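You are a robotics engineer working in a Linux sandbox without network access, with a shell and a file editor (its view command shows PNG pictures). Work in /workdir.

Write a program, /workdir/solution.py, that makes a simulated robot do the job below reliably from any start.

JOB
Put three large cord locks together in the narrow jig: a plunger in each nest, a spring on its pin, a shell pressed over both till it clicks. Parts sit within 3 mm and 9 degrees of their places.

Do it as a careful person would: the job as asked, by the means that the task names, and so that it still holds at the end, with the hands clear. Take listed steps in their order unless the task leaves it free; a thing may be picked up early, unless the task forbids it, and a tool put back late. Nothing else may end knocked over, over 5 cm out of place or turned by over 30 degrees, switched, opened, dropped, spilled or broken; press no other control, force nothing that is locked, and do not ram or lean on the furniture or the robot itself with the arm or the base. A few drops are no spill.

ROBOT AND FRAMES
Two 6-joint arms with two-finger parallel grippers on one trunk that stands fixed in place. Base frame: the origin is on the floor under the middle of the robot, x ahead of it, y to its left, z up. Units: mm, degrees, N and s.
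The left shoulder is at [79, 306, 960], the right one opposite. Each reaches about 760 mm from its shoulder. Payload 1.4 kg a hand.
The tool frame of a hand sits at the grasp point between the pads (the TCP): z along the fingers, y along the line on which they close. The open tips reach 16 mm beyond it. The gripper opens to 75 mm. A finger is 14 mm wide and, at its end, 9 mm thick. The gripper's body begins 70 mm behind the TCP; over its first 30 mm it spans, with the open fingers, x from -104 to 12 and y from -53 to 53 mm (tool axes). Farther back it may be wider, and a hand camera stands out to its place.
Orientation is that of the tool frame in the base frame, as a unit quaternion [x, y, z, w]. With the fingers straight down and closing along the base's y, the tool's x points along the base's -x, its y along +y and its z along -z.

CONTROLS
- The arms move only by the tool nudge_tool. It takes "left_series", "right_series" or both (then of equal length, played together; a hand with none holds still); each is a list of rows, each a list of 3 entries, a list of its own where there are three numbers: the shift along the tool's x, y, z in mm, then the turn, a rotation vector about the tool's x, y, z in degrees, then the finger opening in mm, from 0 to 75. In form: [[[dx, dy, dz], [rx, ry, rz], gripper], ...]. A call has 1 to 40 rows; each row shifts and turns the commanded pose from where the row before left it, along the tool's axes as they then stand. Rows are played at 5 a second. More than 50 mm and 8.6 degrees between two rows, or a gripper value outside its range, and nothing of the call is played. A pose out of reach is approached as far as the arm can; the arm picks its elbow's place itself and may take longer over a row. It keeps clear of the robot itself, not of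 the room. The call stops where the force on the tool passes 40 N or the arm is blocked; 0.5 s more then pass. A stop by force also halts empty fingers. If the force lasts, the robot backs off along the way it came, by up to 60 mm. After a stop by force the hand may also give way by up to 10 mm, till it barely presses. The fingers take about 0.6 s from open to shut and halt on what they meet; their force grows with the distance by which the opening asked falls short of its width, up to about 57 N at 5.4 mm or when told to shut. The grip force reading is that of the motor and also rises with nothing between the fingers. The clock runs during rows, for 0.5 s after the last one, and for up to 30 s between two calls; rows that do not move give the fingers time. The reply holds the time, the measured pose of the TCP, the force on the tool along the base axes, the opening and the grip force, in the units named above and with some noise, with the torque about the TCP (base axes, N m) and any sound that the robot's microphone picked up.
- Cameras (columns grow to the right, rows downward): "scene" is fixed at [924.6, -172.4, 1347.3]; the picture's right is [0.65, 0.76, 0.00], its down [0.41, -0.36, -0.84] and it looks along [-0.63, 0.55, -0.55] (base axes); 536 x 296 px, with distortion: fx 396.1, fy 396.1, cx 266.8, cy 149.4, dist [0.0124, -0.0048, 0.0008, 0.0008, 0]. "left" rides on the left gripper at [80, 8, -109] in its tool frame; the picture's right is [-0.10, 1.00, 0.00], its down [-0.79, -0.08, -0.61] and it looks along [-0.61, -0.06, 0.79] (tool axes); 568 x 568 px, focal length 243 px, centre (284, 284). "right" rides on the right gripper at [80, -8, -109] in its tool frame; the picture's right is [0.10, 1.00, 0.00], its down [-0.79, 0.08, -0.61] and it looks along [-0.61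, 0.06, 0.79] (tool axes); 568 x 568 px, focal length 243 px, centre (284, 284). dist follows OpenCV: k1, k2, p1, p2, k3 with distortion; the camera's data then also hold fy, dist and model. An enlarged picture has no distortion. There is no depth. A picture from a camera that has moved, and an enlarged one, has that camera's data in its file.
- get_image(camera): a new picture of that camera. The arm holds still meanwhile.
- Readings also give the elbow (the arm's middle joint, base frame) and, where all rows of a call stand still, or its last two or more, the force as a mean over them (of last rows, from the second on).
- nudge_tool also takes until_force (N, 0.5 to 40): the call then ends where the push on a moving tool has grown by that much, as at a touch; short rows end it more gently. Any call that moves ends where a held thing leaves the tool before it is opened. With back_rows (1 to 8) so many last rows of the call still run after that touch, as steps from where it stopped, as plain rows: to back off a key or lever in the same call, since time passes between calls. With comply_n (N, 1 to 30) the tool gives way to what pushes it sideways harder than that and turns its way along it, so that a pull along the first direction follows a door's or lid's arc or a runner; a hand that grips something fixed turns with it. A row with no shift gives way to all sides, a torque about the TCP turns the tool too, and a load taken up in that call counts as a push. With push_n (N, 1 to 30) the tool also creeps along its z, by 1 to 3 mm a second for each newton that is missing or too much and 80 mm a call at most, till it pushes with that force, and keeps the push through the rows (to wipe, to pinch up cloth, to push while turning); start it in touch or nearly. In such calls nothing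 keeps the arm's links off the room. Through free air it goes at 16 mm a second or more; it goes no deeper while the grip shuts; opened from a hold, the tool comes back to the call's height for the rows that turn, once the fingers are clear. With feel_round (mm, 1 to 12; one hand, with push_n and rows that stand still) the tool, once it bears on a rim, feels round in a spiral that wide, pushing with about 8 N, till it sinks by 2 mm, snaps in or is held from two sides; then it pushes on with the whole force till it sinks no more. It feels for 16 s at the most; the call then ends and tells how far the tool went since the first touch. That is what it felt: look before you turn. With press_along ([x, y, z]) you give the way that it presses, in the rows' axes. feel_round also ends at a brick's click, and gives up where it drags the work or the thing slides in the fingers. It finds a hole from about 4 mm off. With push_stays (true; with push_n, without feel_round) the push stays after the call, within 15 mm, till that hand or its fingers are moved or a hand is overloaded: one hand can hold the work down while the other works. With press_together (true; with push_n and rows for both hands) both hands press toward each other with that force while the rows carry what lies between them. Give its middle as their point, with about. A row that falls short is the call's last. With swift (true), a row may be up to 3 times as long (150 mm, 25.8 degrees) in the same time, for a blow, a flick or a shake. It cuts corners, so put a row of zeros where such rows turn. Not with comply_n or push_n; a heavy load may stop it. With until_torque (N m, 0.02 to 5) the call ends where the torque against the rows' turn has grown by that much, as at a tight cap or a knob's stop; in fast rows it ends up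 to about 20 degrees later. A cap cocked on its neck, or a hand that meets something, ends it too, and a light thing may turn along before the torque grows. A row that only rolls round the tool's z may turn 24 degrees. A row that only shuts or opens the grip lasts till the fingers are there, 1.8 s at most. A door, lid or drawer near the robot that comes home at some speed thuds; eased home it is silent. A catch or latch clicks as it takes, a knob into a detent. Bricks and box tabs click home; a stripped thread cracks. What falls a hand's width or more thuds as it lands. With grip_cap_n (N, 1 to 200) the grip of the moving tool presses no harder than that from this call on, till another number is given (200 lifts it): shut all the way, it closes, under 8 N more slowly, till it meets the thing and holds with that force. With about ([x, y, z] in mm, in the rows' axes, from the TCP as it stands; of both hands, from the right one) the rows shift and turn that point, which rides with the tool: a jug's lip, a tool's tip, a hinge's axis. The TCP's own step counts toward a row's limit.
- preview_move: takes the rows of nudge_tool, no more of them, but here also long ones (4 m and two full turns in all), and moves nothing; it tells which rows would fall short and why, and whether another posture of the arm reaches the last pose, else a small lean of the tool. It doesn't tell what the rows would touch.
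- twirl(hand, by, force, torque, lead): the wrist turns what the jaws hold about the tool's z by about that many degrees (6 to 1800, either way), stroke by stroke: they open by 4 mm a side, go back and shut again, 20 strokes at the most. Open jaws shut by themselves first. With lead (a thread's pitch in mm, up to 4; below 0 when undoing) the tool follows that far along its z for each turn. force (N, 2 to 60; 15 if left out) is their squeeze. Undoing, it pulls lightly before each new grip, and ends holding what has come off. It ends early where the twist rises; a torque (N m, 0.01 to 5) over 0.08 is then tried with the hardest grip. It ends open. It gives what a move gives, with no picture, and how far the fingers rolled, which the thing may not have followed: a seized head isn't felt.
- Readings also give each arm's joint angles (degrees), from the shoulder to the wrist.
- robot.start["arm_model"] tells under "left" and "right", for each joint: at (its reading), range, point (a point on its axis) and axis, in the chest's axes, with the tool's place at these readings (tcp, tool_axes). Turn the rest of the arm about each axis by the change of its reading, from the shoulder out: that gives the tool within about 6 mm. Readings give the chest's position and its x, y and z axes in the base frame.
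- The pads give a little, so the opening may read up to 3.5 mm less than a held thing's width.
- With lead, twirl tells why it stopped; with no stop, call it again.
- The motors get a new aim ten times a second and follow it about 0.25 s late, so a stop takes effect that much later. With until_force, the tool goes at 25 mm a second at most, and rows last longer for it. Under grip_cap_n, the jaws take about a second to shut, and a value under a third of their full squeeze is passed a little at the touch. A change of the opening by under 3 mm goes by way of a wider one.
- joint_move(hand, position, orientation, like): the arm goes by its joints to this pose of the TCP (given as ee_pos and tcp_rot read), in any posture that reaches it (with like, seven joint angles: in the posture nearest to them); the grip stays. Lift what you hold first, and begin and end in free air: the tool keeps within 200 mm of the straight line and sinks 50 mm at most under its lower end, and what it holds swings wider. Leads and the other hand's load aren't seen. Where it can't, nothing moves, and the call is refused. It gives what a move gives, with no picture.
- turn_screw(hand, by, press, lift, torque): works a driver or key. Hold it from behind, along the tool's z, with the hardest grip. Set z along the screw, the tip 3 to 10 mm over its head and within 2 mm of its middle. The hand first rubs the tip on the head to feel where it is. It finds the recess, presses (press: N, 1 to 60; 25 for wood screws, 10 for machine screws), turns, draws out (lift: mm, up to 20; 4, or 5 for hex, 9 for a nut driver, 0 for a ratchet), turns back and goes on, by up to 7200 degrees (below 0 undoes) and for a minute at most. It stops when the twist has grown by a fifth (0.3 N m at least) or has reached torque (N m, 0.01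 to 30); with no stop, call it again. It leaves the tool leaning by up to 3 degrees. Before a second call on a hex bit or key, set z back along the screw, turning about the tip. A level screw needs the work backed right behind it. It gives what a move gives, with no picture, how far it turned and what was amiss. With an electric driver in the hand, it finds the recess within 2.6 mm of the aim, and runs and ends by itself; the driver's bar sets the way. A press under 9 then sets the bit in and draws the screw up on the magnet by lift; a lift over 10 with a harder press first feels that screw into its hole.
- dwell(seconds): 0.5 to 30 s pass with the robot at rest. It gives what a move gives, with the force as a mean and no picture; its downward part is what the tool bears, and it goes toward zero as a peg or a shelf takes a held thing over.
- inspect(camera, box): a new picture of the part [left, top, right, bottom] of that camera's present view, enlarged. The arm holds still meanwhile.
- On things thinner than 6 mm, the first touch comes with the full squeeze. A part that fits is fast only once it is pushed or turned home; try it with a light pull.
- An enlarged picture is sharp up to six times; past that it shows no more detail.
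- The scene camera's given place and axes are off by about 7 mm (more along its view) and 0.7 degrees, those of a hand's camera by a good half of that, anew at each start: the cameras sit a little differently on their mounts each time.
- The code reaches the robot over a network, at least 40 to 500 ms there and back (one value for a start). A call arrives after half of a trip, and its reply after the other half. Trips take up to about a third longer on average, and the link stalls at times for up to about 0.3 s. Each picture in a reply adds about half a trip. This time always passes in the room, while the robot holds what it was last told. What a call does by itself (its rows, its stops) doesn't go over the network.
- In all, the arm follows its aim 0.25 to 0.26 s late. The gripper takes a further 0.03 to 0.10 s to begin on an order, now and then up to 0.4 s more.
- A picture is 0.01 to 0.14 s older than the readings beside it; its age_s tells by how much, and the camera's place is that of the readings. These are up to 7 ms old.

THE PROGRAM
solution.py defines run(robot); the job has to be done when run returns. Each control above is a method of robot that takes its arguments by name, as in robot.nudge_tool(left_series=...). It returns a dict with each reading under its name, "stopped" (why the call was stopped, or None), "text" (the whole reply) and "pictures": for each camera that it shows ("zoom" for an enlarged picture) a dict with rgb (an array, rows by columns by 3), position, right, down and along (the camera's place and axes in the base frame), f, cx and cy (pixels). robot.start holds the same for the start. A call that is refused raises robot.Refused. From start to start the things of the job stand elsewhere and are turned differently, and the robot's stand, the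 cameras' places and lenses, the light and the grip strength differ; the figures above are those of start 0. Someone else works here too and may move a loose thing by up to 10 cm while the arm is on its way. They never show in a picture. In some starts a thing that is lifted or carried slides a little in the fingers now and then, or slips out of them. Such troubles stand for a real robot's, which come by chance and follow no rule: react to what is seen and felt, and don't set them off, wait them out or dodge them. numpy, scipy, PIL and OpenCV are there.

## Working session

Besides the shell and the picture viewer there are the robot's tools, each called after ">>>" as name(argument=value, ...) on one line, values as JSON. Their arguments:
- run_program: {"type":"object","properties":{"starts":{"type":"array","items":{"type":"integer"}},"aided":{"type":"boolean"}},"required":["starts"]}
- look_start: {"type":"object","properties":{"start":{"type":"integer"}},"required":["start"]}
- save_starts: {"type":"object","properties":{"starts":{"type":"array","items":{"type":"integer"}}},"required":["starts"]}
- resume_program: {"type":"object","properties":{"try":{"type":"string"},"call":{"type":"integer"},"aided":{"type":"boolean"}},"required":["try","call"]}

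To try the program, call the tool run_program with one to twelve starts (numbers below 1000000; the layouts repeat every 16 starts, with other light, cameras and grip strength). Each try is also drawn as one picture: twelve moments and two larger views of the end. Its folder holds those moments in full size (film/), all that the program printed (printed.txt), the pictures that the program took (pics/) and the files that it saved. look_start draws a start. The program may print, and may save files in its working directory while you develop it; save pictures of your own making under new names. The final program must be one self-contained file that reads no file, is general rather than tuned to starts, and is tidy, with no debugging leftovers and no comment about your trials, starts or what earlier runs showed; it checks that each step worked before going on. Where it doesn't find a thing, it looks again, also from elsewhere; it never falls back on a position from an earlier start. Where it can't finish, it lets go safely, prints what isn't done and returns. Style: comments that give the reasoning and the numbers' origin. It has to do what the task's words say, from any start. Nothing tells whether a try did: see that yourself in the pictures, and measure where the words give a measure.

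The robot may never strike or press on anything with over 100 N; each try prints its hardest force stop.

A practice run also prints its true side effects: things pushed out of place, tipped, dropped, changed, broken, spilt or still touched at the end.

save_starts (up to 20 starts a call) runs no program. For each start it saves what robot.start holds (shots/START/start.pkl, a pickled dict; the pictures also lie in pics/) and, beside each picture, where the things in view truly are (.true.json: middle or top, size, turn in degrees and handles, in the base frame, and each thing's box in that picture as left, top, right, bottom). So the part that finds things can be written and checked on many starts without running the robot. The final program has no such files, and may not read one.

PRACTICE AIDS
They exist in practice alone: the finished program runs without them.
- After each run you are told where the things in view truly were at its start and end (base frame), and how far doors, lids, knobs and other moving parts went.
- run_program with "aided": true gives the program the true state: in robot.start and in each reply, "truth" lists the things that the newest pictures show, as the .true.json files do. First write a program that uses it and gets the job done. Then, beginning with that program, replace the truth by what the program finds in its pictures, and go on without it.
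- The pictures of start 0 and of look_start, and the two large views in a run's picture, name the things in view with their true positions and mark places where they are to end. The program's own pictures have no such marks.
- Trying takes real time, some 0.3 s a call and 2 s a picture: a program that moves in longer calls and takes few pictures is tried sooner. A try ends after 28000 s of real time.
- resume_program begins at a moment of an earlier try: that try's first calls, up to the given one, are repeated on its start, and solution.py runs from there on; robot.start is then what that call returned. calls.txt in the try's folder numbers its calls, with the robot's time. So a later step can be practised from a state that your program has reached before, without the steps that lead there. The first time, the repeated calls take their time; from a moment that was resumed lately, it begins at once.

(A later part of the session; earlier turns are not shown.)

View /workdir/pics/m.png

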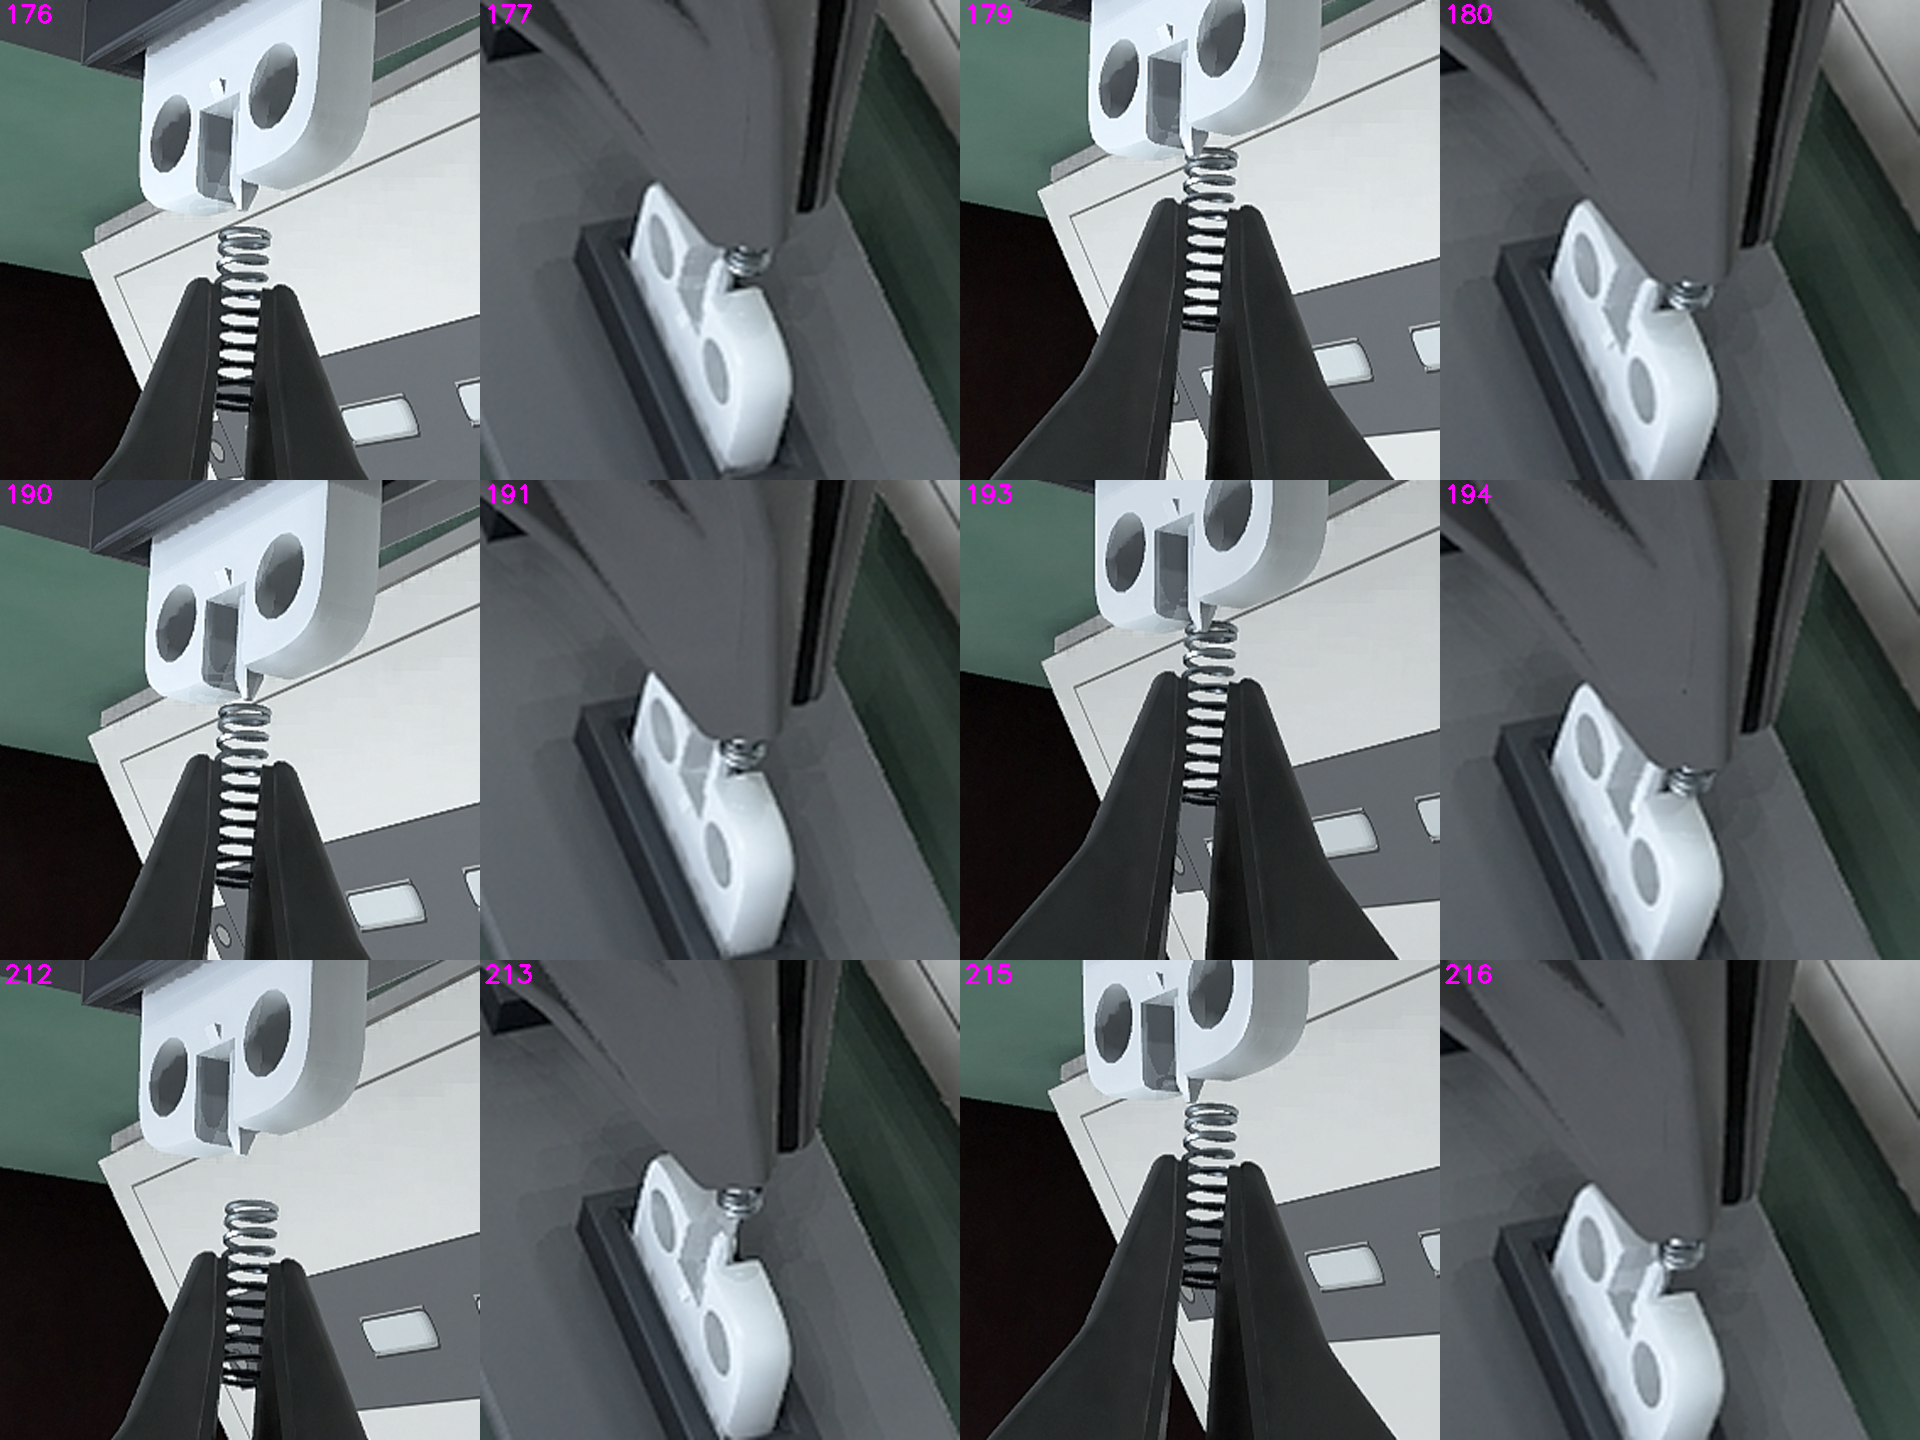

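```bash
cd /workdir; ls; ls dev | head -150; wc -l dev/p*.py; cat dev/mk.sh
```

```text
__pycache__
dev
pics
runs
shots
solution.py
start0
bench.pkl
c1.pkl
c2.pkl
c4.pkl
c5.pkl
c7.pkl
cal1.py
cal2.py
cal3.py
cal4.py
cal5.py
cal6.py
cal7.py
e1.py
e10.py
e11.py
e12.py
e13.py
e2.py
e20.py
e21.py
e22.py
e23.py
e24.py
e25.py
e3.py
e4.py
e4b.py
e4base.py
e5.py
e6.py
e7.py
e8.py
e9.py
env.py
gp_022_start0.pkl
gp_022_start8.pkl
jigs.pkl
lg.sh
lib0.py
mk.sh
mont.py
mv_014.pkl
mv_015_start0.pkl
mv_015_start1.pkl
o0.txt
o8.txt
old
old2
old3
old4
old5
p1_geom.py
p2_shape.py
p3_models.py
p4_fit.py
p5_kin.py
p6_arm.py
p7_space.py
p8_find.py
p90_plan.py
p91_bench.py
p92_job.py
prof
slack.pkl
slim_022_start0.pkl
slim_022_start8.pkl
t1.py
t10.py
t11.py
t12.py
t13.py
t14.py
t2.py
t20.py
t21.py
t22.py
t23.py
t24.py
t3.py
t30.py
t31.py
t32.py
t33.py
t34.py
t35.py
t36.py
t4.py
t40.py
t41.py
t42.py
t43.py
t44.py
t45.py
t46.py
t47.py
t48.py
t49.py
t5.py
t50.py
t51.py
t6.py
t60.py
t61.py
t62.py
t63.py
t64.py
t65.py
t66.py
t67.py
t68.py
t69.py
t69m.py
t7.py
t70.py
t71.py
t72.py
t73.py
t74.py
t75.py
t76.py
t8.py
t9.py
tools.py
truth.pkl
vw_014.pkl
vw_015_start0.pkl
vw_015_start1.pkl
worlds.pkl
ws.py
x_bot.py
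x_bot_down.py
x_exp.py
x_rec.py
    93 dev/p1_geom.py
    88 dev/p2_shape.py
   197 dev/p3_models.py
   334 dev/p4_fit.py
    96 dev/p5_kin.py
   307 dev/p6_arm.py
   134 dev/p7_space.py
   249 dev/p8_find.py
   283 dev/p90_plan.py
   332 dev/p91_bench.py
   435 dev/p92_job.py
  2548 total
#!/bin/bash
# usage: mk.sh eN.py  -> experiment build ; mk.sh -> final build
cd /workdir/dev
if [ -n "$1" ]; then cat p[0-9]*_*.py x_rec.py x_exp.py "$@" > ../solution.py; else cat p[0-9]*_*.py > ../solution.py; fi
python -m py_compile ../solution.py
```

```bash
cd /workdir/dev; cat p1_geom.py p2_shape.py p3_models.py
```

```text
import collections
import copy
import functools

import cv2
import numpy as np
from scipy.linalg import block_diag
from scipy.spatial import ConvexHull
from scipy.spatial.transform import Rotation

# ----------------------------------------------------------------------------
# Geometry. Poses are 4 x 4 matrices, lengths mm, angles radians unless named deg.
# ----------------------------------------------------------------------------
X, Y, Z = np.eye(3)
DEG = np.pi / 180


def norm(v):
    return float(np.linalg.norm(v))


def unit(v):
    v = np.asarray(v, float)
    return v / np.maximum(np.linalg.norm(v, axis=-1, keepdims=True), 1e-12)


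def rot(v):
    """Rotation matrix of a rotation vector."""
    return cv2.Rodrigues(np.array(v, float))[0]


def rotvec(R):
    return Rotation.from_matrix(R).as_rotvec()


def pose(R=None, p=(0, 0, 0)):
    T = np.eye(4)
    if R is not None:
        T[:3, :3] = R
    T[:3, 3] = p
    return T


def shift(*p):
    return pose(None, p[0] if len(p) == 1 else p)


def inv(T):
    return pose(T[:3, :3].T, -T[:3, :3].T @ T[:3, 3])


def apply(T, points):
    return np.asarray(points, float) @ T[:3, :3].T + T[:3, 3]


def nudged(T, d):
    """T shifted by d[:3] and turned about its own origin by d[3:], in the outer axes."""
    return pose(rot(d[3:]) @ T[:3, :3], T[:3, 3] + d[:3])


def gap(A, B):
    """The d for which nudged(B, d) is A."""
    return np.r_[A[:3, 3] - B[:3, 3], rotvec(A[:3, :3] @ B[:3, :3].T)]


def screw(axis, point, by):
    R = rot(axis * by)
    return pose(R, point - R @ point)


def skew(v):
    return np.array([[0, -v[2], v[1]], [v[2], 0, -v[0]], [-v[1], v[0], 0.0]])


def angle(a, b):
    return float(np.arccos(np.clip(unit(a) @ unit(b), -1, 1)))


def swing(a, b):
    """The least rotation that takes direction a to direction b."""
    return rot(unit(np.cross(a, b)) * angle(a, b))


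def heading(v):
    return float(np.arctan2(v[1], v[0]))


def box(x, y, z):
    """Corners of a box; each side is a (low, high) pair or a half width."""
    sides = [s if np.ndim(s) else (-s, s) for s in (x, y, z)]
    return np.array([[a, b, c] for a in sides[0] for b in sides[1] for c in sides[2]], float)


class Shape:
    """What a thing looks like: its edges, and the convex solids that can hide edges."""

    def __init__(self):
        self.edges = np.zeros((0, 4, 3))      # two ends and the normals of the two faces
        self.sharp = np.zeros(0, bool)        # seen also where both faces look at the camera
        self.bright = np.zeros(0, bool)       # as an outline, brighter than what is behind it
        self.owner = np.zeros(0, int)         # the solid that cannot hide this edge
        self.solids, self.balls = [], []      # each solid's planes, and a ball that holds it
        self.cuts = []                        # boxes cut out of the first solid's edges
        self.corners = np.zeros((0, 3))

    def _add(self, edges, sharp, bright, owner):
        n = len(edges)
        self.edges = np.concatenate([self.edges, edges])
        self.sharp = np.r_[self.sharp, np.broadcast_to(sharp, n)]
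        self.bright = np.r_[self.bright, np.full(n, bright)]
        self.owner = np.r_[self.owner, np.full(n, owner)]

    def solid(self, points, edges=True, hides=True, crease=50, bright=False):
        points = np.asarray(points, float)
        hull = ConvexHull(points)
        self.corners = np.r_[self.corners, points[hull.vertices]]
        if hides:
            self.solids.append(np.unique(hull.equations.round(5), axis=0))
            middle = (points.min(0) + points.max(0)) / 2
            self.balls.append((middle, np.linalg.norm(points - middle, axis=1).max()))
        if edges:
            face, side = np.nonzero(hull.neighbors > np.arange(len(hull.neighbors))[:, None])
            n0, n1 = hull.equations[face, :3], hull.equations[hull.neighbors[face, side], :3]
            ends = [points[hull.simplices[face, (side + k) % 3]] for k in (1, 2)]
            cos = (n0 * n1).sum(1)
            real = cos < 0.99999
            self._add(np.stack([*ends, n0, n1], 1)[real], cos[real] < np.cos(crease * DEG),
                      bright, len(self.solids) - 1 if hides else -1)
        return self

    def line(self, points, facing, owner=-1):
        """A sharp edge along a polyline, seen from the side that `facing` points to."""
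        p = np.asarray(points, float)
        n = np.broadcast_to(unit(facing), p[1:].shape)
        self._add(np.stack([p[:-1], p[1:], n, n], 1), True, False, owner)
        return self

    def probe(self, *args):
        return Probe(*args)

    def hides(self, points, eye, margin=-0.15, owner=None):
        """Which points lie behind or inside a solid (grown by margin), seen from eye."""
        hidden = np.zeros(len(points), bool)
        rays = unit(points - eye)
        for k, (planes, (middle, radius)) in enumerate(zip(self.solids, self.balls)):
            near = (middle - eye) @ (middle - eye) - (rays @ (middle - eye)) ** 2 < (radius + 1) ** 2
            if owner is not None:
                near &= owner != k
            if not near.any():
                continue
            at_point = points[near] @ planes[:, :3].T + planes[:, 3] - margin
            at_eye = planes[:, :3] @ eye + planes[:, 3] - margin
            with np.errstate(divide='ignore', invalid='ignore'):
                t = at_point / (at_point - at_eye)
            enter = np.where(at_point > 0, np.where(at_eye > 0, 2, t), 0).max(1)
            leave = np.where((at_point <= 0) & (at_eye > 0), t, 1).min(1)
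            hidden[near] |= enter < leave
        return hidden

    def samples(self, eye, step):
        """Points on the edges seen from eye, with directions and outward normals (or zeros)."""
        a, b, n0, n1 = self.edges.transpose(1, 0, 2)
        sight = unit(eye - (a + b) / 2)
        f0, f1 = (n0 * sight).sum(1), (n1 * sight).sum(1)
        outline = f0 * f1 < 0
        # A crease next to a face that is seen nearly edge-on cannot be told from the outline.
        seen = outline | (self.sharp & (np.minimum(f0, f1) > 0.12))
        a, d = a[seen], (b - a)[seen]
        ends = np.cumsum(np.linalg.norm(np.cross(d, sight[seen]), axis=1))
        at = np.arange(step / 2, ends[-1] if len(ends) else 0, step)
        i = np.searchsorted(ends, at)
        starts = np.r_[0, ends][i]
        points = a[i] + d[i] * ((at - starts) / (ends[i] - starts))[:, None]
        out = ((n0 + n1) * (outline & self.bright)[:, None])[seen][i]
        owner = self.owner[seen][i]
        keep = ~self.hides(points, eye, owner=owner)
        for low, high in self.cuts:
            keep &= ~((points > low) & (points < high)).all(1)
        return points[keep], unit(d[i])[keep], out[keep]


# ----------------------------------------------------------------------------
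# The things. All sizes were measured from enlarged pictures.
# A part's frame: origin in its middle, x along its length, z up as it sits in the jig.
# The jig's and the board's: origin on the table, x along the length.
# ----------------------------------------------------------------------------
TABLE = 740.0
NEST_PITCH, NEST_FLOOR, NEST_RIM = 68.5, 16.8, 24.1
BOARD_TOP = 9.0
PLUNGER_HALF = np.array([15.33, 3.12, 11.4])
SHELL_HALF = np.array([20.83, 6.48, 14.04])
SPRING_HALF = np.array([2.6, 2.6, 8.4])
NOTCH_FLOOR, PIN_TIP = 3.34, 12.95
MOUTH = 15.8, 3.5
FINGER_TIP = 16.0


def rectangle(a, b, z, x=0.0):
    return [[x - a, -b, z], [x + a, -b, z], [x + a, b, z], [x - a, b, z], [x - a, -b, z]]


def oval(a, b, power, y, count=40):
    t = (np.arange(count) + 0.5) * 2 * np.pi / count
    r = (np.abs(np.cos(t)) ** power + np.abs(np.sin(t)) ** power) ** (-1 / power)
    return np.c_[a * r * np.cos(t), np.full(count, y), b * r * np.sin(t)]


def hole(x, y, z, radius):
    t = np.linspace(0, 2 * np.pi, 17)
    return np.c_[x + radius * np.cos(t), np.full(17, y), z + radius * np.sin(t)]


def disc(radius, z, count=12, x=0.0, y=0.0):
    t = np.arange(count) * 2 * np.pi / count
    return np.c_[x + radius * np.cos(t), y + radius * np.sin(t), np.full(count, z)]


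def jig_shape(detail=True):
    shape = Shape().solid(box(105.1, 26.0, (0, NEST_FLOOR)))
    # The foot of the bar lies in its own soft shadow, which would pull the fit outward.
    shape.cuts = [([-106, -27, -1], [106, 27, 0.5])]
    for side in (-1, 1):
        shape.solid(box((side * 105.1, side * 127.4), 12, (0, 3.6)))
    for x in NEST_PITCH * np.arange(-1, 2):
        shape.solid(box((x - 19.65, x + 19.65), 7.18, (NEST_FLOOR, NEST_RIM)), hides=not detail)
        if detail:
            shape.line(rectangle(17.1, 4.94, NEST_RIM, x), Z).line(rectangle(15.8, 3.5, 22.5, x), Z)
            for side in (-1, 1):
                for (a, b), (c, d) in ((((-19.65, 19.65), (3.5, 7.18)), ((-19.65, 19.65), (4.94, 7.18))),
                                       (((15.8, 19.65), (-7.18, 7.18)), ((17.1, 19.65), (-7.18, 7.18)))):
                    shape.solid(np.r_[box(a, b, (NEST_FLOOR, 22.5)), box(c, d, (NEST_FLOOR, NEST_RIM))]
                                * [side, side, 1] + [x, 0, 0], edges=False)
    return shape


# The board's holders as boxes: for shells, springs and plungers.
BOARD_HOLDERS = [((x - a, x + a), (y - b, y + b), (BOARD_TOP, top)) for x in (-75.4, 0, 75.4)
                 for a, y, b, top in ((14.4, 46.5, 3.0, 30.5), (1.2, 2.0, 1.2, 16.5), (18.6, -43.5, 5.7, 14.9))]


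def board_shape():
    shape = Shape().solid(box(110, 64, (0.8, BOARD_TOP)))
    for k, holder in enumerate(BOARD_HOLDERS):
        if k % 3 != 1:
            shape.solid(box(*holder))
    return shape


def plunger_shape():
    a, h, b = PLUNGER_HALF
    notch = 3.36
    shape = Shape().solid(np.concatenate([oval(a - inset, b - inset, 5.2, side * y, 48) for side in (-1, 1)
                                          for y, inset in ((h, 0.58), (h - 0.58, 0))]),
                          crease=180, bright=True, hides=False)
    shape.cuts = [([-notch + 0.1, -5, 10], [notch - 0.1, -1.6, 12]), ([-notch + 0.1, 1.6, 10], [notch - 0.1, 5, 12])]
    shape.solid(box(a - 2, h - 0.1, (2 - b, NOTCH_FLOOR)), edges=False)
    for side in (-1, 1):
        shape.solid(np.r_[box((side * notch, side * 10), h - 0.1, (2 - b, b - 0.4)),
                          box((side * notch, side * (a - 1)), h - 0.1, (4 - b, b - 4))], edges=False)
        y = side * h
        shape.line(hole(-8.71, y, 4.24, 3.83), side * Y).line(hole(8.71, y, 4.24, 3.83), side * Y)
        shape.line([[-notch, y, b - 0.5], [-notch, y, NOTCH_FLOOR], [notch, y, NOTCH_FLOOR],
                    [notch, y, b - 0.5]], side * Y)
        shape.line([[side * notch, 0.5 - h, b], [side * notch, h - 0.5, b]], Z)
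    return shape.solid(np.r_[disc(1.37, NOTCH_FLOOR), disc(1.37, 10.9), disc(0.58, PIN_TIP)], crease=180)


def shell_shape():
    a, h, b = SHELL_HALF
    rings = ((h, 2.94), (5.44, 0.94), (3.48, 0))
    shape = Shape().solid(np.concatenate([oval(a - inset, b - inset, 2.63, side * y)
                                          for side in (-1, 1) for y, inset in rings]), crease=180, bright=True)
    for side in (-1, 1):
        y = side * h
        shape.line(hole(-8.73, y, 0, 3.68), side * Y, 0).line(hole(8.73, y, 0, 3.68), side * Y, 0)
        shape.line([[-0.9, y, -3.55], [0.9, y, -3.55], [0.9, y, 2.6], [-0.9, y, 2.6], [-0.9, y, -3.55]],
                   side * Y, 0)
    # The mouth follows the rounded underside.
    x = np.linspace(-MOUTH[0], MOUTH[0], 9)
    lip = np.c_[x, np.full(9, MOUTH[1]), -b * (1 - np.abs(x / a) ** 2.63) ** (1 / 2.63)]
    rim = np.r_[lip, lip[::-1] * [1, -1, 1], lip[:1]]
    for ends in zip(rim, rim[1:]):
        shape.line(ends, np.mean(ends, 0) * [0.035, 0.04, 0] - Z, 0)
    return shape


# A finger's cross-sections in the tool frame, y counted from the pad's face.
FINGER = np.array([[(5.4, 3.7, -50), (7.2, 22.9, -50), (-63.1, 23.2, -50), (-63.8, 4.7, -50)],
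                   [(4.0, 0.5, -12.8), (6.8, 7.65, -12.8), (-30.1, 7.8, -12.8), (-29.8, 0.67, -12.8)],
                   [(5.2, 0, 16), (5.95, 2.76, 16), (-5.0, 2.3, 16), (-5.2, -0.13, 16)]])


def finger_shape(width):
    shape = Shape()
    for side in (-1, 1):
        root, knee, tip = (FINGER + Y * width / 2) * [1, side, 1]
        shape.solid(np.r_[root, knee], crease=180).solid(np.r_[knee, tip], crease=180)
    shape.cuts = [([-200, -200, -200], [200, 200, -25]), ([-200, -200, -13.2], [200, 200, -12.4])]
    return shape


def hand_shape(width):
    """The fingers with the gripper's body behind them, for what they hide."""
    shape = finger_shape(width)
    for side in (-1, 1):
        shape.solid(box((-70, 8), side * (width / 2 + np.array([0, 27])), (-75, -49)), edges=False)
    return shape.solid(box((-104, 12), 56, (-110, -62)), edges=False).solid(
        box((-80, -8), 36, (-260, -100)), edges=False)


class Coil(Shape):
    """A spring has no outline of its own: it is fitted as a cylinder to the patch of its wires."""

    def probe(self, view, body, *rest):
        # The patch's border is only good to 0.6 mm: both sides must keep pulling.
        return Probe(view.wires(body.T), body, *rest, soft=0.6)


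def leaflet_shape():
    """An A3 sheet that leans back by 30 degrees on a stand."""
    sheet = [[-210, -96.5, 0], [-210, 55, 264], [210, 55, 264], [210, -96.5, 0], [-210, -96.5, 0]]
    return Shape().solid(np.r_[sheet, box(210, 96.5, (0, 0))], edges=False).line(sheet, [0, -0.87, 0.5], 0)


def block(x, y, z):
    return Shape().solid(box(x, y, z), edges=False)


JIG, JIG_PLAIN, BOARD, LEAFLET = jig_shape(), jig_shape(False), board_shape(), leaflet_shape()
# The jig is screwed to the bench, so the bench's own things are given in the jig's frame:
# the mat, the part of it that belongs to this job, the sideboard and the next work place.
MAT = (-700, 280), (-320, 400)
WORK = (-310, 280), (-320, 200)
SIDEBOARD = (290, 800), (-97, 900), (0, 306)
NEXT_PLACE = (-700, -315), (-320, 100), (0, 45)
NEXT_LEAFLET = shift(-487, 192, 0)
# The robot's cross bar and mast, in the base frame.
CROSS_BAR = (-165, 165), (-430, 430), (785, 850)
MAST = (-35, 35), (-35, 35), (850, 1600)


class Kind:
    """A kind of part.

    rests: how it can lie on a level surface: the turn from upright, and the yaws that differ.
    twins: the turns that leave it looking the same.
    grips: the axis that the fingers close along, the point that they aim at, and a cost.
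    bite: how far the fingertips reach beyond that point.
    seat: the height of its middle over the table when it is in its place.
    drop: how far above that place it is let go.
    """

    def __init__(self, name, shape, half, rests, twins, grips, bite, seat, drop=0.0):
        self.name, self.shape, self.half, self.grips = name, shape, half, grips
        self.rests = [(rot(turn * DEG), span * DEG) for turn, span in rests]
        self.twins = np.array([pose(R) for R in twins])
        self.bite, self.seat, self.drop = bite, seat, drop

    def height(self, R):
        """Of its middle over the surface that it rests on."""
        return float(-(self.shape.corners @ R[2]).min())


HALF_TURN = [np.eye(3), rot(Z * np.pi)]
PLUNGER = Kind('plunger', plunger_shape(), PLUNGER_HALF, [(0 * X, 180), (90 * X, 360), (90 * Y, 360)], HALF_TURN,
               [(Y, 5.5 * Z, 0.0), (X, 3 * Z, 1.5)] + [(Y, 7.5 * Z + a * 8 * X, 1.5) for a in (-1, 1)]
               + [(a * Z, b * 8.5 * X, 4.0) for a in (-1, 1) for b in (-1, 1)],
               bite=4.0, seat=NEST_FLOOR + PLUNGER_HALF[2] + 0.6)
SPRING = Kind('spring', Coil().solid(np.r_[disc(2.6, -8.4, 24), disc(2.6, 8.4, 24)], hides=False, crease=180,
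                                     bright=True), SPRING_HALF, [(0 * X, 1), (90 * X, 180)],
              [rot(X * end) @ rot(Z * yaw) for end in (0, np.pi) for yaw in np.arange(0, 360, 10) * DEG],
              [(Y, 4 * Z, 0.0)], bite=3.5, seat=PLUNGER.seat + NOTCH_FLOOR + SPRING_HALF[2], drop=5.0)
SHELL = Kind('shell', shell_shape(), SHELL_HALF, [(0 * X, 180), (90 * X, 360), (180 * X, 180)], HALF_TURN,
             [(Y, 3 * Z, 0.0), (X, 0 * Z, 1.5), (Z, 0 * Z, 2.0), (-Z, 0 * Z, 2.0)],
             bite=6.0, seat=PLUNGER.seat + 9.6)
KINDS = PLUNGER, SPRING, SHELL
```

```bash
cd /workdir/dev; cat p4_fit.py
```

```text
# ----------------------------------------------------------------------------
# Pictures, and the fit of shapes to the edges in them.
# ----------------------------------------------------------------------------
def spread(mm, deg):
    """Covariance of a pose from its standard deviations."""
    return np.diag(np.r_[np.broadcast_to(mm, 3), np.broadcast_to(deg, 3) * DEG] ** 2)


def round_kernel(radius):
    return cv2.getStructuringElement(cv2.MORPH_ELLIPSE, (2 * max(round(radius), 1) + 1,) * 2)


class Node:
    """A pose, in its parent's frame if it has one, and its covariance (None: it is given)."""

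    def __init__(self, T, shape=None, cov=None, parent=None):
        self.shape, self.parent = shape, parent
        self.reset(T, cov)

    def reset(self, T, cov):
        self.local, self.prior, self.cov, self.prior_cov = T, T, cov, cov

    def loosen(self, mm, deg):
        """Take the last fit as the prior of the next, allowing for so much change."""
        self.reset(self.local, self.cov + spread(mm, deg))

    @property
    def T(self):
        return self.local if self.parent is None else self.parent.T @ self.local

    def lineage(self):
        return [self] + ([] if self.parent is None else self.parent.lineage())

    def levers(self, points, pull):
        """For each free node that carries this one: how its six freedoms act on `pull` at the points."""
        for n in self.lineage():
            if n.cov is not None:
                R = np.eye(3) if n.parent is None else n.parent.T[:3, :3]
                yield n, np.c_[pull @ R, np.cross(points - n.T[:3, 3], pull) @ R]


def hidden(points, eye, things, margin=-0.15):
    result = np.zeros(len(points), bool)
    for thing in things:
        back = inv(thing.T)
        result |= thing.shape.hides(apply(back, points), apply(back, eye), margin)
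    return result


class View:
    """One picture. `cam` is the Node of the camera's pose (x right, y down, z along)."""

    def __init__(self, picture, cam=None, blockers=()):
        self.rgb = picture['rgb']
        self.f, self.c = picture['f'], np.array([picture['cx'], picture['cy']]) - 0.5
        self.k1 = picture['dist'][0] if 'dist' in picture else 0.0
        self.size = np.array(self.rgb.shape[1::-1])
        axes = np.c_[picture['right'], picture['down'], picture['along']]
        self.read = pose(Rotation.from_matrix(axes).as_matrix(), picture['position'])
        self.cam = cam or Node(self.read)
        self.blockers = list(blockers)        # nodes that may stand in the way, as the hands do
        self.fields, self.redrawn = {}, {}
        # The square root evens out the grain and brings up the edges of the dark jig.
        tone = np.sqrt(self.rgb.astype(np.float32) * 255 + 800)
        self.tone, self.grey = cv2.GaussianBlur(tone, (0, 0), 0.7), cv2.GaussianBlur(tone.mean(2), (0, 0), 0.45)

    def frozen(self):
        """This view with the camera taken as given, where it is now."""
        view = copy.copy(self)
        view.cam, view.redrawn = Node(self.cam.T), {}
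        return view

    def project(self, points):
        p = apply(inv(self.cam.T), points)
        xy = p[..., :2] / np.maximum(p[..., 2:], 1.0)
        return xy * (1 + self.k1 * (xy ** 2).sum(-1, keepdims=True)) * self.f + self.c

    def rays(self, pixels):
        xy = (np.asarray(pixels, float) - self.c) / self.f
        xy = xy / (1 + self.k1 * (xy ** 2).sum(-1, keepdims=True))
        return unit(np.concatenate([xy, np.ones_like(xy[..., :1])], -1)) @ self.cam.T[:3, :3].T

    def on_level(self, pixels, z):
        eye, d = self.cam.T[:3, 3], self.rays(pixels)
        return eye + d * ((z - eye[2]) / np.minimum(d[..., 2:], -0.02))

    def scale(self, point):
        """Pixels per mm at a point."""
        return self.f / max(apply(inv(self.cam.T), point)[2], 30.0)

    def inside(self, pixels, border=2):
        return ((pixels > border) & (pixels < self.size - 1 - border)).all(-1)

    def sample(self, image, pixels):
        p = pixels.astype(np.float32)
        return cv2.remap(image, p[..., 0], p[..., 1], cv2.INTER_LINEAR, borderMode=cv2.BORDER_REPLICATE)

    def ripple(self, kernel):
        """Near 1 where light and dark alternate within the kernel, but 0 at a plain edge."""
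        depth = (cv2.morphologyEx(self.grey, cv2.MORPH_CLOSE, kernel)
                 - cv2.morphologyEx(self.grey, cv2.MORPH_OPEN, kernel))
        return depth ** 3 / (depth ** 3 + 11.0 ** 3)

    def wires(self, T):
        """This view, redrawn to be bright where wires cross the axis of a spring at T."""
        a, b = self.project(apply(T, [-Z, Z]))
        way, size = round(heading(b - a) / (10 * DEG)) % 18, max(round(self.scale(T[:3, 3])), 2)
        if (way, size) not in self.redrawn:
            # The kernel is 2 mm long, a little more than the pitch.
            end = np.round(size * np.array([np.cos(way * 10 * DEG), np.sin(way * 10 * DEG)])).astype(int)
            kernel = cv2.line(np.zeros((2 * size + 1,) * 2, np.uint8), (size - end).tolist(),
                              (size + end).tolist(), 1)
            patch = cv2.morphologyEx(self.ripple(kernel), cv2.MORPH_CLOSE, round_kernel(0.7 * size))
            view = self.redrawn[way, size] = copy.copy(self)
            view.tone = np.dstack([cv2.GaussianBlur(patch * 100, (0, 0), 0.5 + 0.12 * size)] * 3)
            view.fields, view.redrawn = {}, {}
        return self.redrawn[way, size]

    def edge_field(self, blur):
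        """Edge direction (angle doubled, so that both senses agree) times a levelled strength."""
        if blur not in self.fields:
            gx, gy = (cv2.Sobel(self.tone, cv2.CV_32F, *k) / 5.3 for k in ((1, 0), (0, 1)))
            power = (gx * gx + gy * gy).mean(2)
            field = np.dstack([(gx * gx - gy * gy).mean(2), 2 * (gx * gy).mean(2)])
            self.fields[blur] = cv2.GaussianBlur(field / (power + 7.0 ** 2)[..., None], (0, 0), blur)
        return self.fields[blur]

    def agreement(self, pixels, across, blur):
        """How well rows of pixels lie on edges of the picture that have the normals `across`."""
        field = self.sample(self.edge_field(blur), pixels)
        score = (field[..., 0] * (across[..., 0] ** 2 - across[..., 1] ** 2)
                 + field[..., 1] * 2 * across[..., 0] * across[..., 1])
        return (score * self.inside(pixels)).mean(-1)

    def match(self, points, directions, blur):
        """The same for edge points in space (guess, point, 3) with their directions."""
        uv = self.project(points)
        return self.agreement(uv, unit(self.project(points + directions) - uv)[..., ::-1] * [1, -1], blur)

    def blocked(self, points, others=(), own=None):
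        return hidden(points, self.cam.T[:3, 3], [o for o in others if o is not own and o not in self.blockers]) | \
            hidden(points, self.cam.T[:3, 3], [b for b in self.blockers if b is not own], 0.4)

    def lever(self, points, across):
        """How far points move along `across` in the picture, per mm that they move in space."""
        uv = self.project(points)
        return np.stack([((self.project(points + 0.01 * e) - uv) * across).sum(1) * 100 for e in (X, Y, Z)], 1)


class Probe:
    """The picture's edge strength across each visible edge point of a body in a view."""

    def __init__(self, view, body, others, reach, step=5.0, soft=0.0):
        self.view, self.body, self.soft = view, body, soft * view.scale(body.T[:3, 3])
        reach = max(reach, 2.5 * self.soft + 2)
        eye = view.cam.T[:3, 3]
        step = max(step / view.scale(body.T[:3, 3]), 0.25)
        p, d, out = body.shape.samples(apply(inv(body.T), eye), step)
        p, d, out = apply(body.T, p), d @ body.T[:3, :3].T, out @ body.T[:3, :3].T
        keep = view.inside(view.project(p)) & ((p - eye) @ view.cam.T[:3, 2] > 20)
        self.whole = int(keep.sum())
        keep[keep] = ~view.blocked(p[keep], others, body)
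        p, d, out = p[keep], d[keep], out[keep]
        self.n, self.points, self.directions = len(p), p, d
        if self.n < 3:
            self.n = 0
            return
        self.uv = view.project(p)
        along = unit(view.project(p + 0.1 * d) - self.uv)
        self.across = along[:, ::-1] * [1, -1]
        self.lever = pull = view.lever(p, self.across)
        self.offsets = np.arange(-reach, reach + 0.1, 0.5 if reach < 8 else 1.0)
        grid = self.uv[:, None] + self.across[:, None] * self.offsets[None, :, None]
        slope = sum(view.sample(view.tone, grid + s * 0.75 * self.across[:, None] + t * along[:, None]) * s
                    for s in (-1, 1) for t in (-1.5, 0, 1.5)) / 3
        strength = np.linalg.norm(slope, axis=2) / np.sqrt(3)
        side = np.sign(((np.cross(d, unit(p - eye)) * out).sum(1))
                       * (np.cross(d, unit(p - eye)) * pull).sum(1))
        strength[slope.sum(2) * side[:, None] > 0] *= 0.35
        # Only ridges count, each at its own sub-pixel place.
        left, mid, right = strength[:, :-2], strength[:, 1:-1], strength[:, 2:]
        ridge = (mid >= left) & (mid > right)
        fine = 0.5 * (left - right) / np.minimum(left - 2 * mid + right, -1e-6)
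        self.places = self.offsets[1:-1] + np.clip(fine, -0.5, 0.5) * (self.offsets[1] - self.offsets[0])
        # Grain gives slopes of 1 to 2 levels; from about 8 on an edge is certain.
        self.weights = np.where(ridge, mid ** 3 / (mid ** 3 + 6.0 ** 3) * (1 + mid / 60), 0.0)

    def seek(self, span):
        """Pull toward the shift of the whole outline, up to span mm, that suits the picture best."""
        reach = min(span * self.view.scale(self.body.T[:3, 3]), 90)
        step = max(1.5, reach / 22)
        shifts = grid(*[np.arange(-reach, reach + 0.1, step)] * 2)
        pick = np.linspace(0, self.n - 1, min(self.n, 160)).astype(int)
        scores = self.view.agreement(self.uv[pick] + shifts[:, None], self.across[pick], round(step * 0.8))
        # Along a straight edge all shifts score alike: a slight bias keeps the least of them.
        best = shifts[(scores - 0.04 * (shifts ** 2).sum(1) / reach ** 2).argmax()]
        self.places, self.weights = (self.across @ best)[:, None], None

    def pull(self, moved, blur):
        """Per point: where the edge is expected, given the points have moved so, and how surely."""
        if self.weights is None:
            return self.places[:, 0], np.ones(self.n)
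        w = self.weights * np.exp(-0.5 * ((self.places - moved[:, None]) / max(blur, self.soft)) ** 2)
        total = w.sum(1)
        return (w * self.places).sum(1) / (total + 1e-9), total / (total + 0.25)

    def support(self, blur=1.0):
        """The share of the points that lie on an edge of the picture."""
        return float(np.minimum(self.pull(np.zeros(self.n), blur)[1] * 1.25, 1).mean()) if self.n else 0.0


def free_nodes(pairs):
    return list(dict.fromkeys(n for view, body in pairs for n in view.cam.lineage() + body.lineage()
                              if n.cov is not None))


def remember(nodes):
    """A function that puts these nodes back as they are now."""
    saved = [(n, n.local, n.cov) for n in nodes]

    def restore():
        for n, local, cov in saved:
            n.local, n.cov = local, cov
    return restore


def fit(pairs, others=(), blurs=(4, 2, 1), step=5.0, seek=0.0):
    """Move the free nodes till the shapes lie on the pictures' edges. pairs: (view, body).

    Each round probes the pictures anew and pulls every edge point toward the ridges within
    about `blur` pixels. With `seek`, a first round looks for the last outline up to so many mm off.
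    Returns the last probes, taken at the result.
    """
    bodies = list(dict.fromkeys([b for _, b in pairs] + list(others)))
    nodes = free_nodes(pairs)
    slot = {n: slice(6 * k, 6 * k + 6) for k, n in enumerate(nodes)}
    size = 6 * len(nodes)
    for turn, blur in enumerate(([2] if seek else []) + list(blurs) if nodes else ()):
        probes = [b.shape.probe(v, b, bodies, 2.5 * blur + 2, step) for v, b in pairs]
        if seek and not turn and probes[-1].n:
            probes[-1].seek(seek)
        probes = [p for p in probes if p.n]
        H0, g0, rows = np.zeros((size, size)), np.zeros(size), []
        for n in nodes:
            H0[slot[n], slot[n]] = np.linalg.inv(n.prior_cov)
            g0[slot[n]] = H0[slot[n], slot[n]] @ gap(n.prior, n.local)
        for p in probes:
            rows.append(np.zeros((p.n, size)))
            for n, part in (*p.body.levers(p.points, p.lever), *p.view.cam.levers(p.points, -p.lever)):
                rows[-1][:, slot[n]] += part
        d, H = np.zeros(size), H0
        for _ in range(8):
            H, g = H0.copy(), g0.copy()
            for p, J in zip(probes, rows):
                target, sure = p.pull(J @ d, blur)
                # Neighbouring points share their errors: each counts as good to 2 pixels only.
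                JW = J.T * (sure / max(2.0, blur, p.soft) ** 2)
                H += JW @ J
                g += JW @ target
            d = np.linalg.solve(H, g)
        cov = np.linalg.inv(H)
        for n in nodes:
            n.local, n.cov = nudged(n.local, d[slot[n]]), cov[slot[n], slot[n]]
    return [b.shape.probe(v, b, bodies, 4, step) for v, b in pairs]


def observe(sights, others=(), least=0.55):
    """Fit one (view, body, seek) after the other, keeping only those that the pictures bear out.

    Right fits have a support of 0.7 or more, wrong ones 0.5 or less.
    Returns each one's support, 0 if it was not kept, or None if too little of it is in sight.
    """
    others = [*others, *(body for _, body, _ in sights)]
    kept, before, most, result = [], [], 0.0, []
    for view, body, seek in sights:
        if Probe(view, body, others, 2, 3.0).n < 10:
            result.append(None)
            continue
        pairs = kept + [(view, body)]
        restore = remember(free_nodes(pairs))
        probes = fit(pairs, others, step=4.0, seek=seek)
        after, proof = [p.support() for p in probes], sum(p.n * (p.support() - least) for p in probes)
        # It must not spoil the earlier fits, unless it outweighs them.
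        if after[-1] >= least and (proof > most or all(new > old - 0.12 for new, old in zip(after, before))):
            kept, before, most = pairs, after, proof
            result.append(after[-1])
        else:
            restore()
            result.append(0.0)
    return result


def peaks(guesses, scores, apart, count):
    """Indices of the best guesses that differ from each other by more than `apart`."""
    chosen, open_ = [], np.ones(len(scores), bool)
    while len(chosen) < count and open_.any():
        k = int(np.where(open_, scores, -np.inf).argmax())
        chosen.append(k)
        open_ &= (np.abs(guesses - guesses[k]) > apart).any(1)
    return chosen


def grid(*axes):
    return np.stack(np.meshgrid(*axes, indexing='ij'), -1).reshape(-1, len(axes))


def mean_support(probes):
    return sum(p.support() * p.n for p in probes) / max(sum(p.n for p in probes), 1)


def register(view, mover, bodies, wide_deg, others=(), tries=3):
    """Fit `mover`, which carries the camera, to bodies of known pose if it may be off by so many degrees."""
    start, eye = mover.local, view.cam.T[:3, 3]
    probes = [Probe(view, b, [*bodies, *others], 2, 8.0) for b in bodies]
    if sum(p.n for p in probes) < 20:
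        return 0.0
    points, directions = (np.concatenate([getattr(p, k) for p in probes]) for k in ('points', 'directions'))
    pick = np.linspace(0, len(points) - 1, 200).astype(int)
    step = max(3.0 / view.f, wide_deg * DEG / 14)
    pans = np.arange(-wide_deg * DEG, wide_deg * DEG + step / 2, step)
    sight = unit(points.mean(0) - eye)
    side = unit(np.cross(sight, view.cam.T[:3, 0]))
    turns = grid(pans, pans, np.linspace(-1, 1, 7) * wide_deg * DEG) @ [side, np.cross(sight, side), sight]
    R = Rotation.from_rotvec(turns).as_matrix()
    scores = view.match((points[pick] - eye) @ R + eye, directions[pick] @ R, round(step * view.f * 0.8))
    results = []
    for k in peaks(turns, scores, 2.5 * step, tries):
        mover.local = screw(turns[k], eye, 1.0) @ start
        support = mean_support(fit([(view, b) for b in bodies], others, (6, 4, 2, 1), 7.0))
        results.append((support, mover.local, mover.cov))
    support, mover.local, mover.cov = max(results, key=lambda r: r[0])
    return support
```

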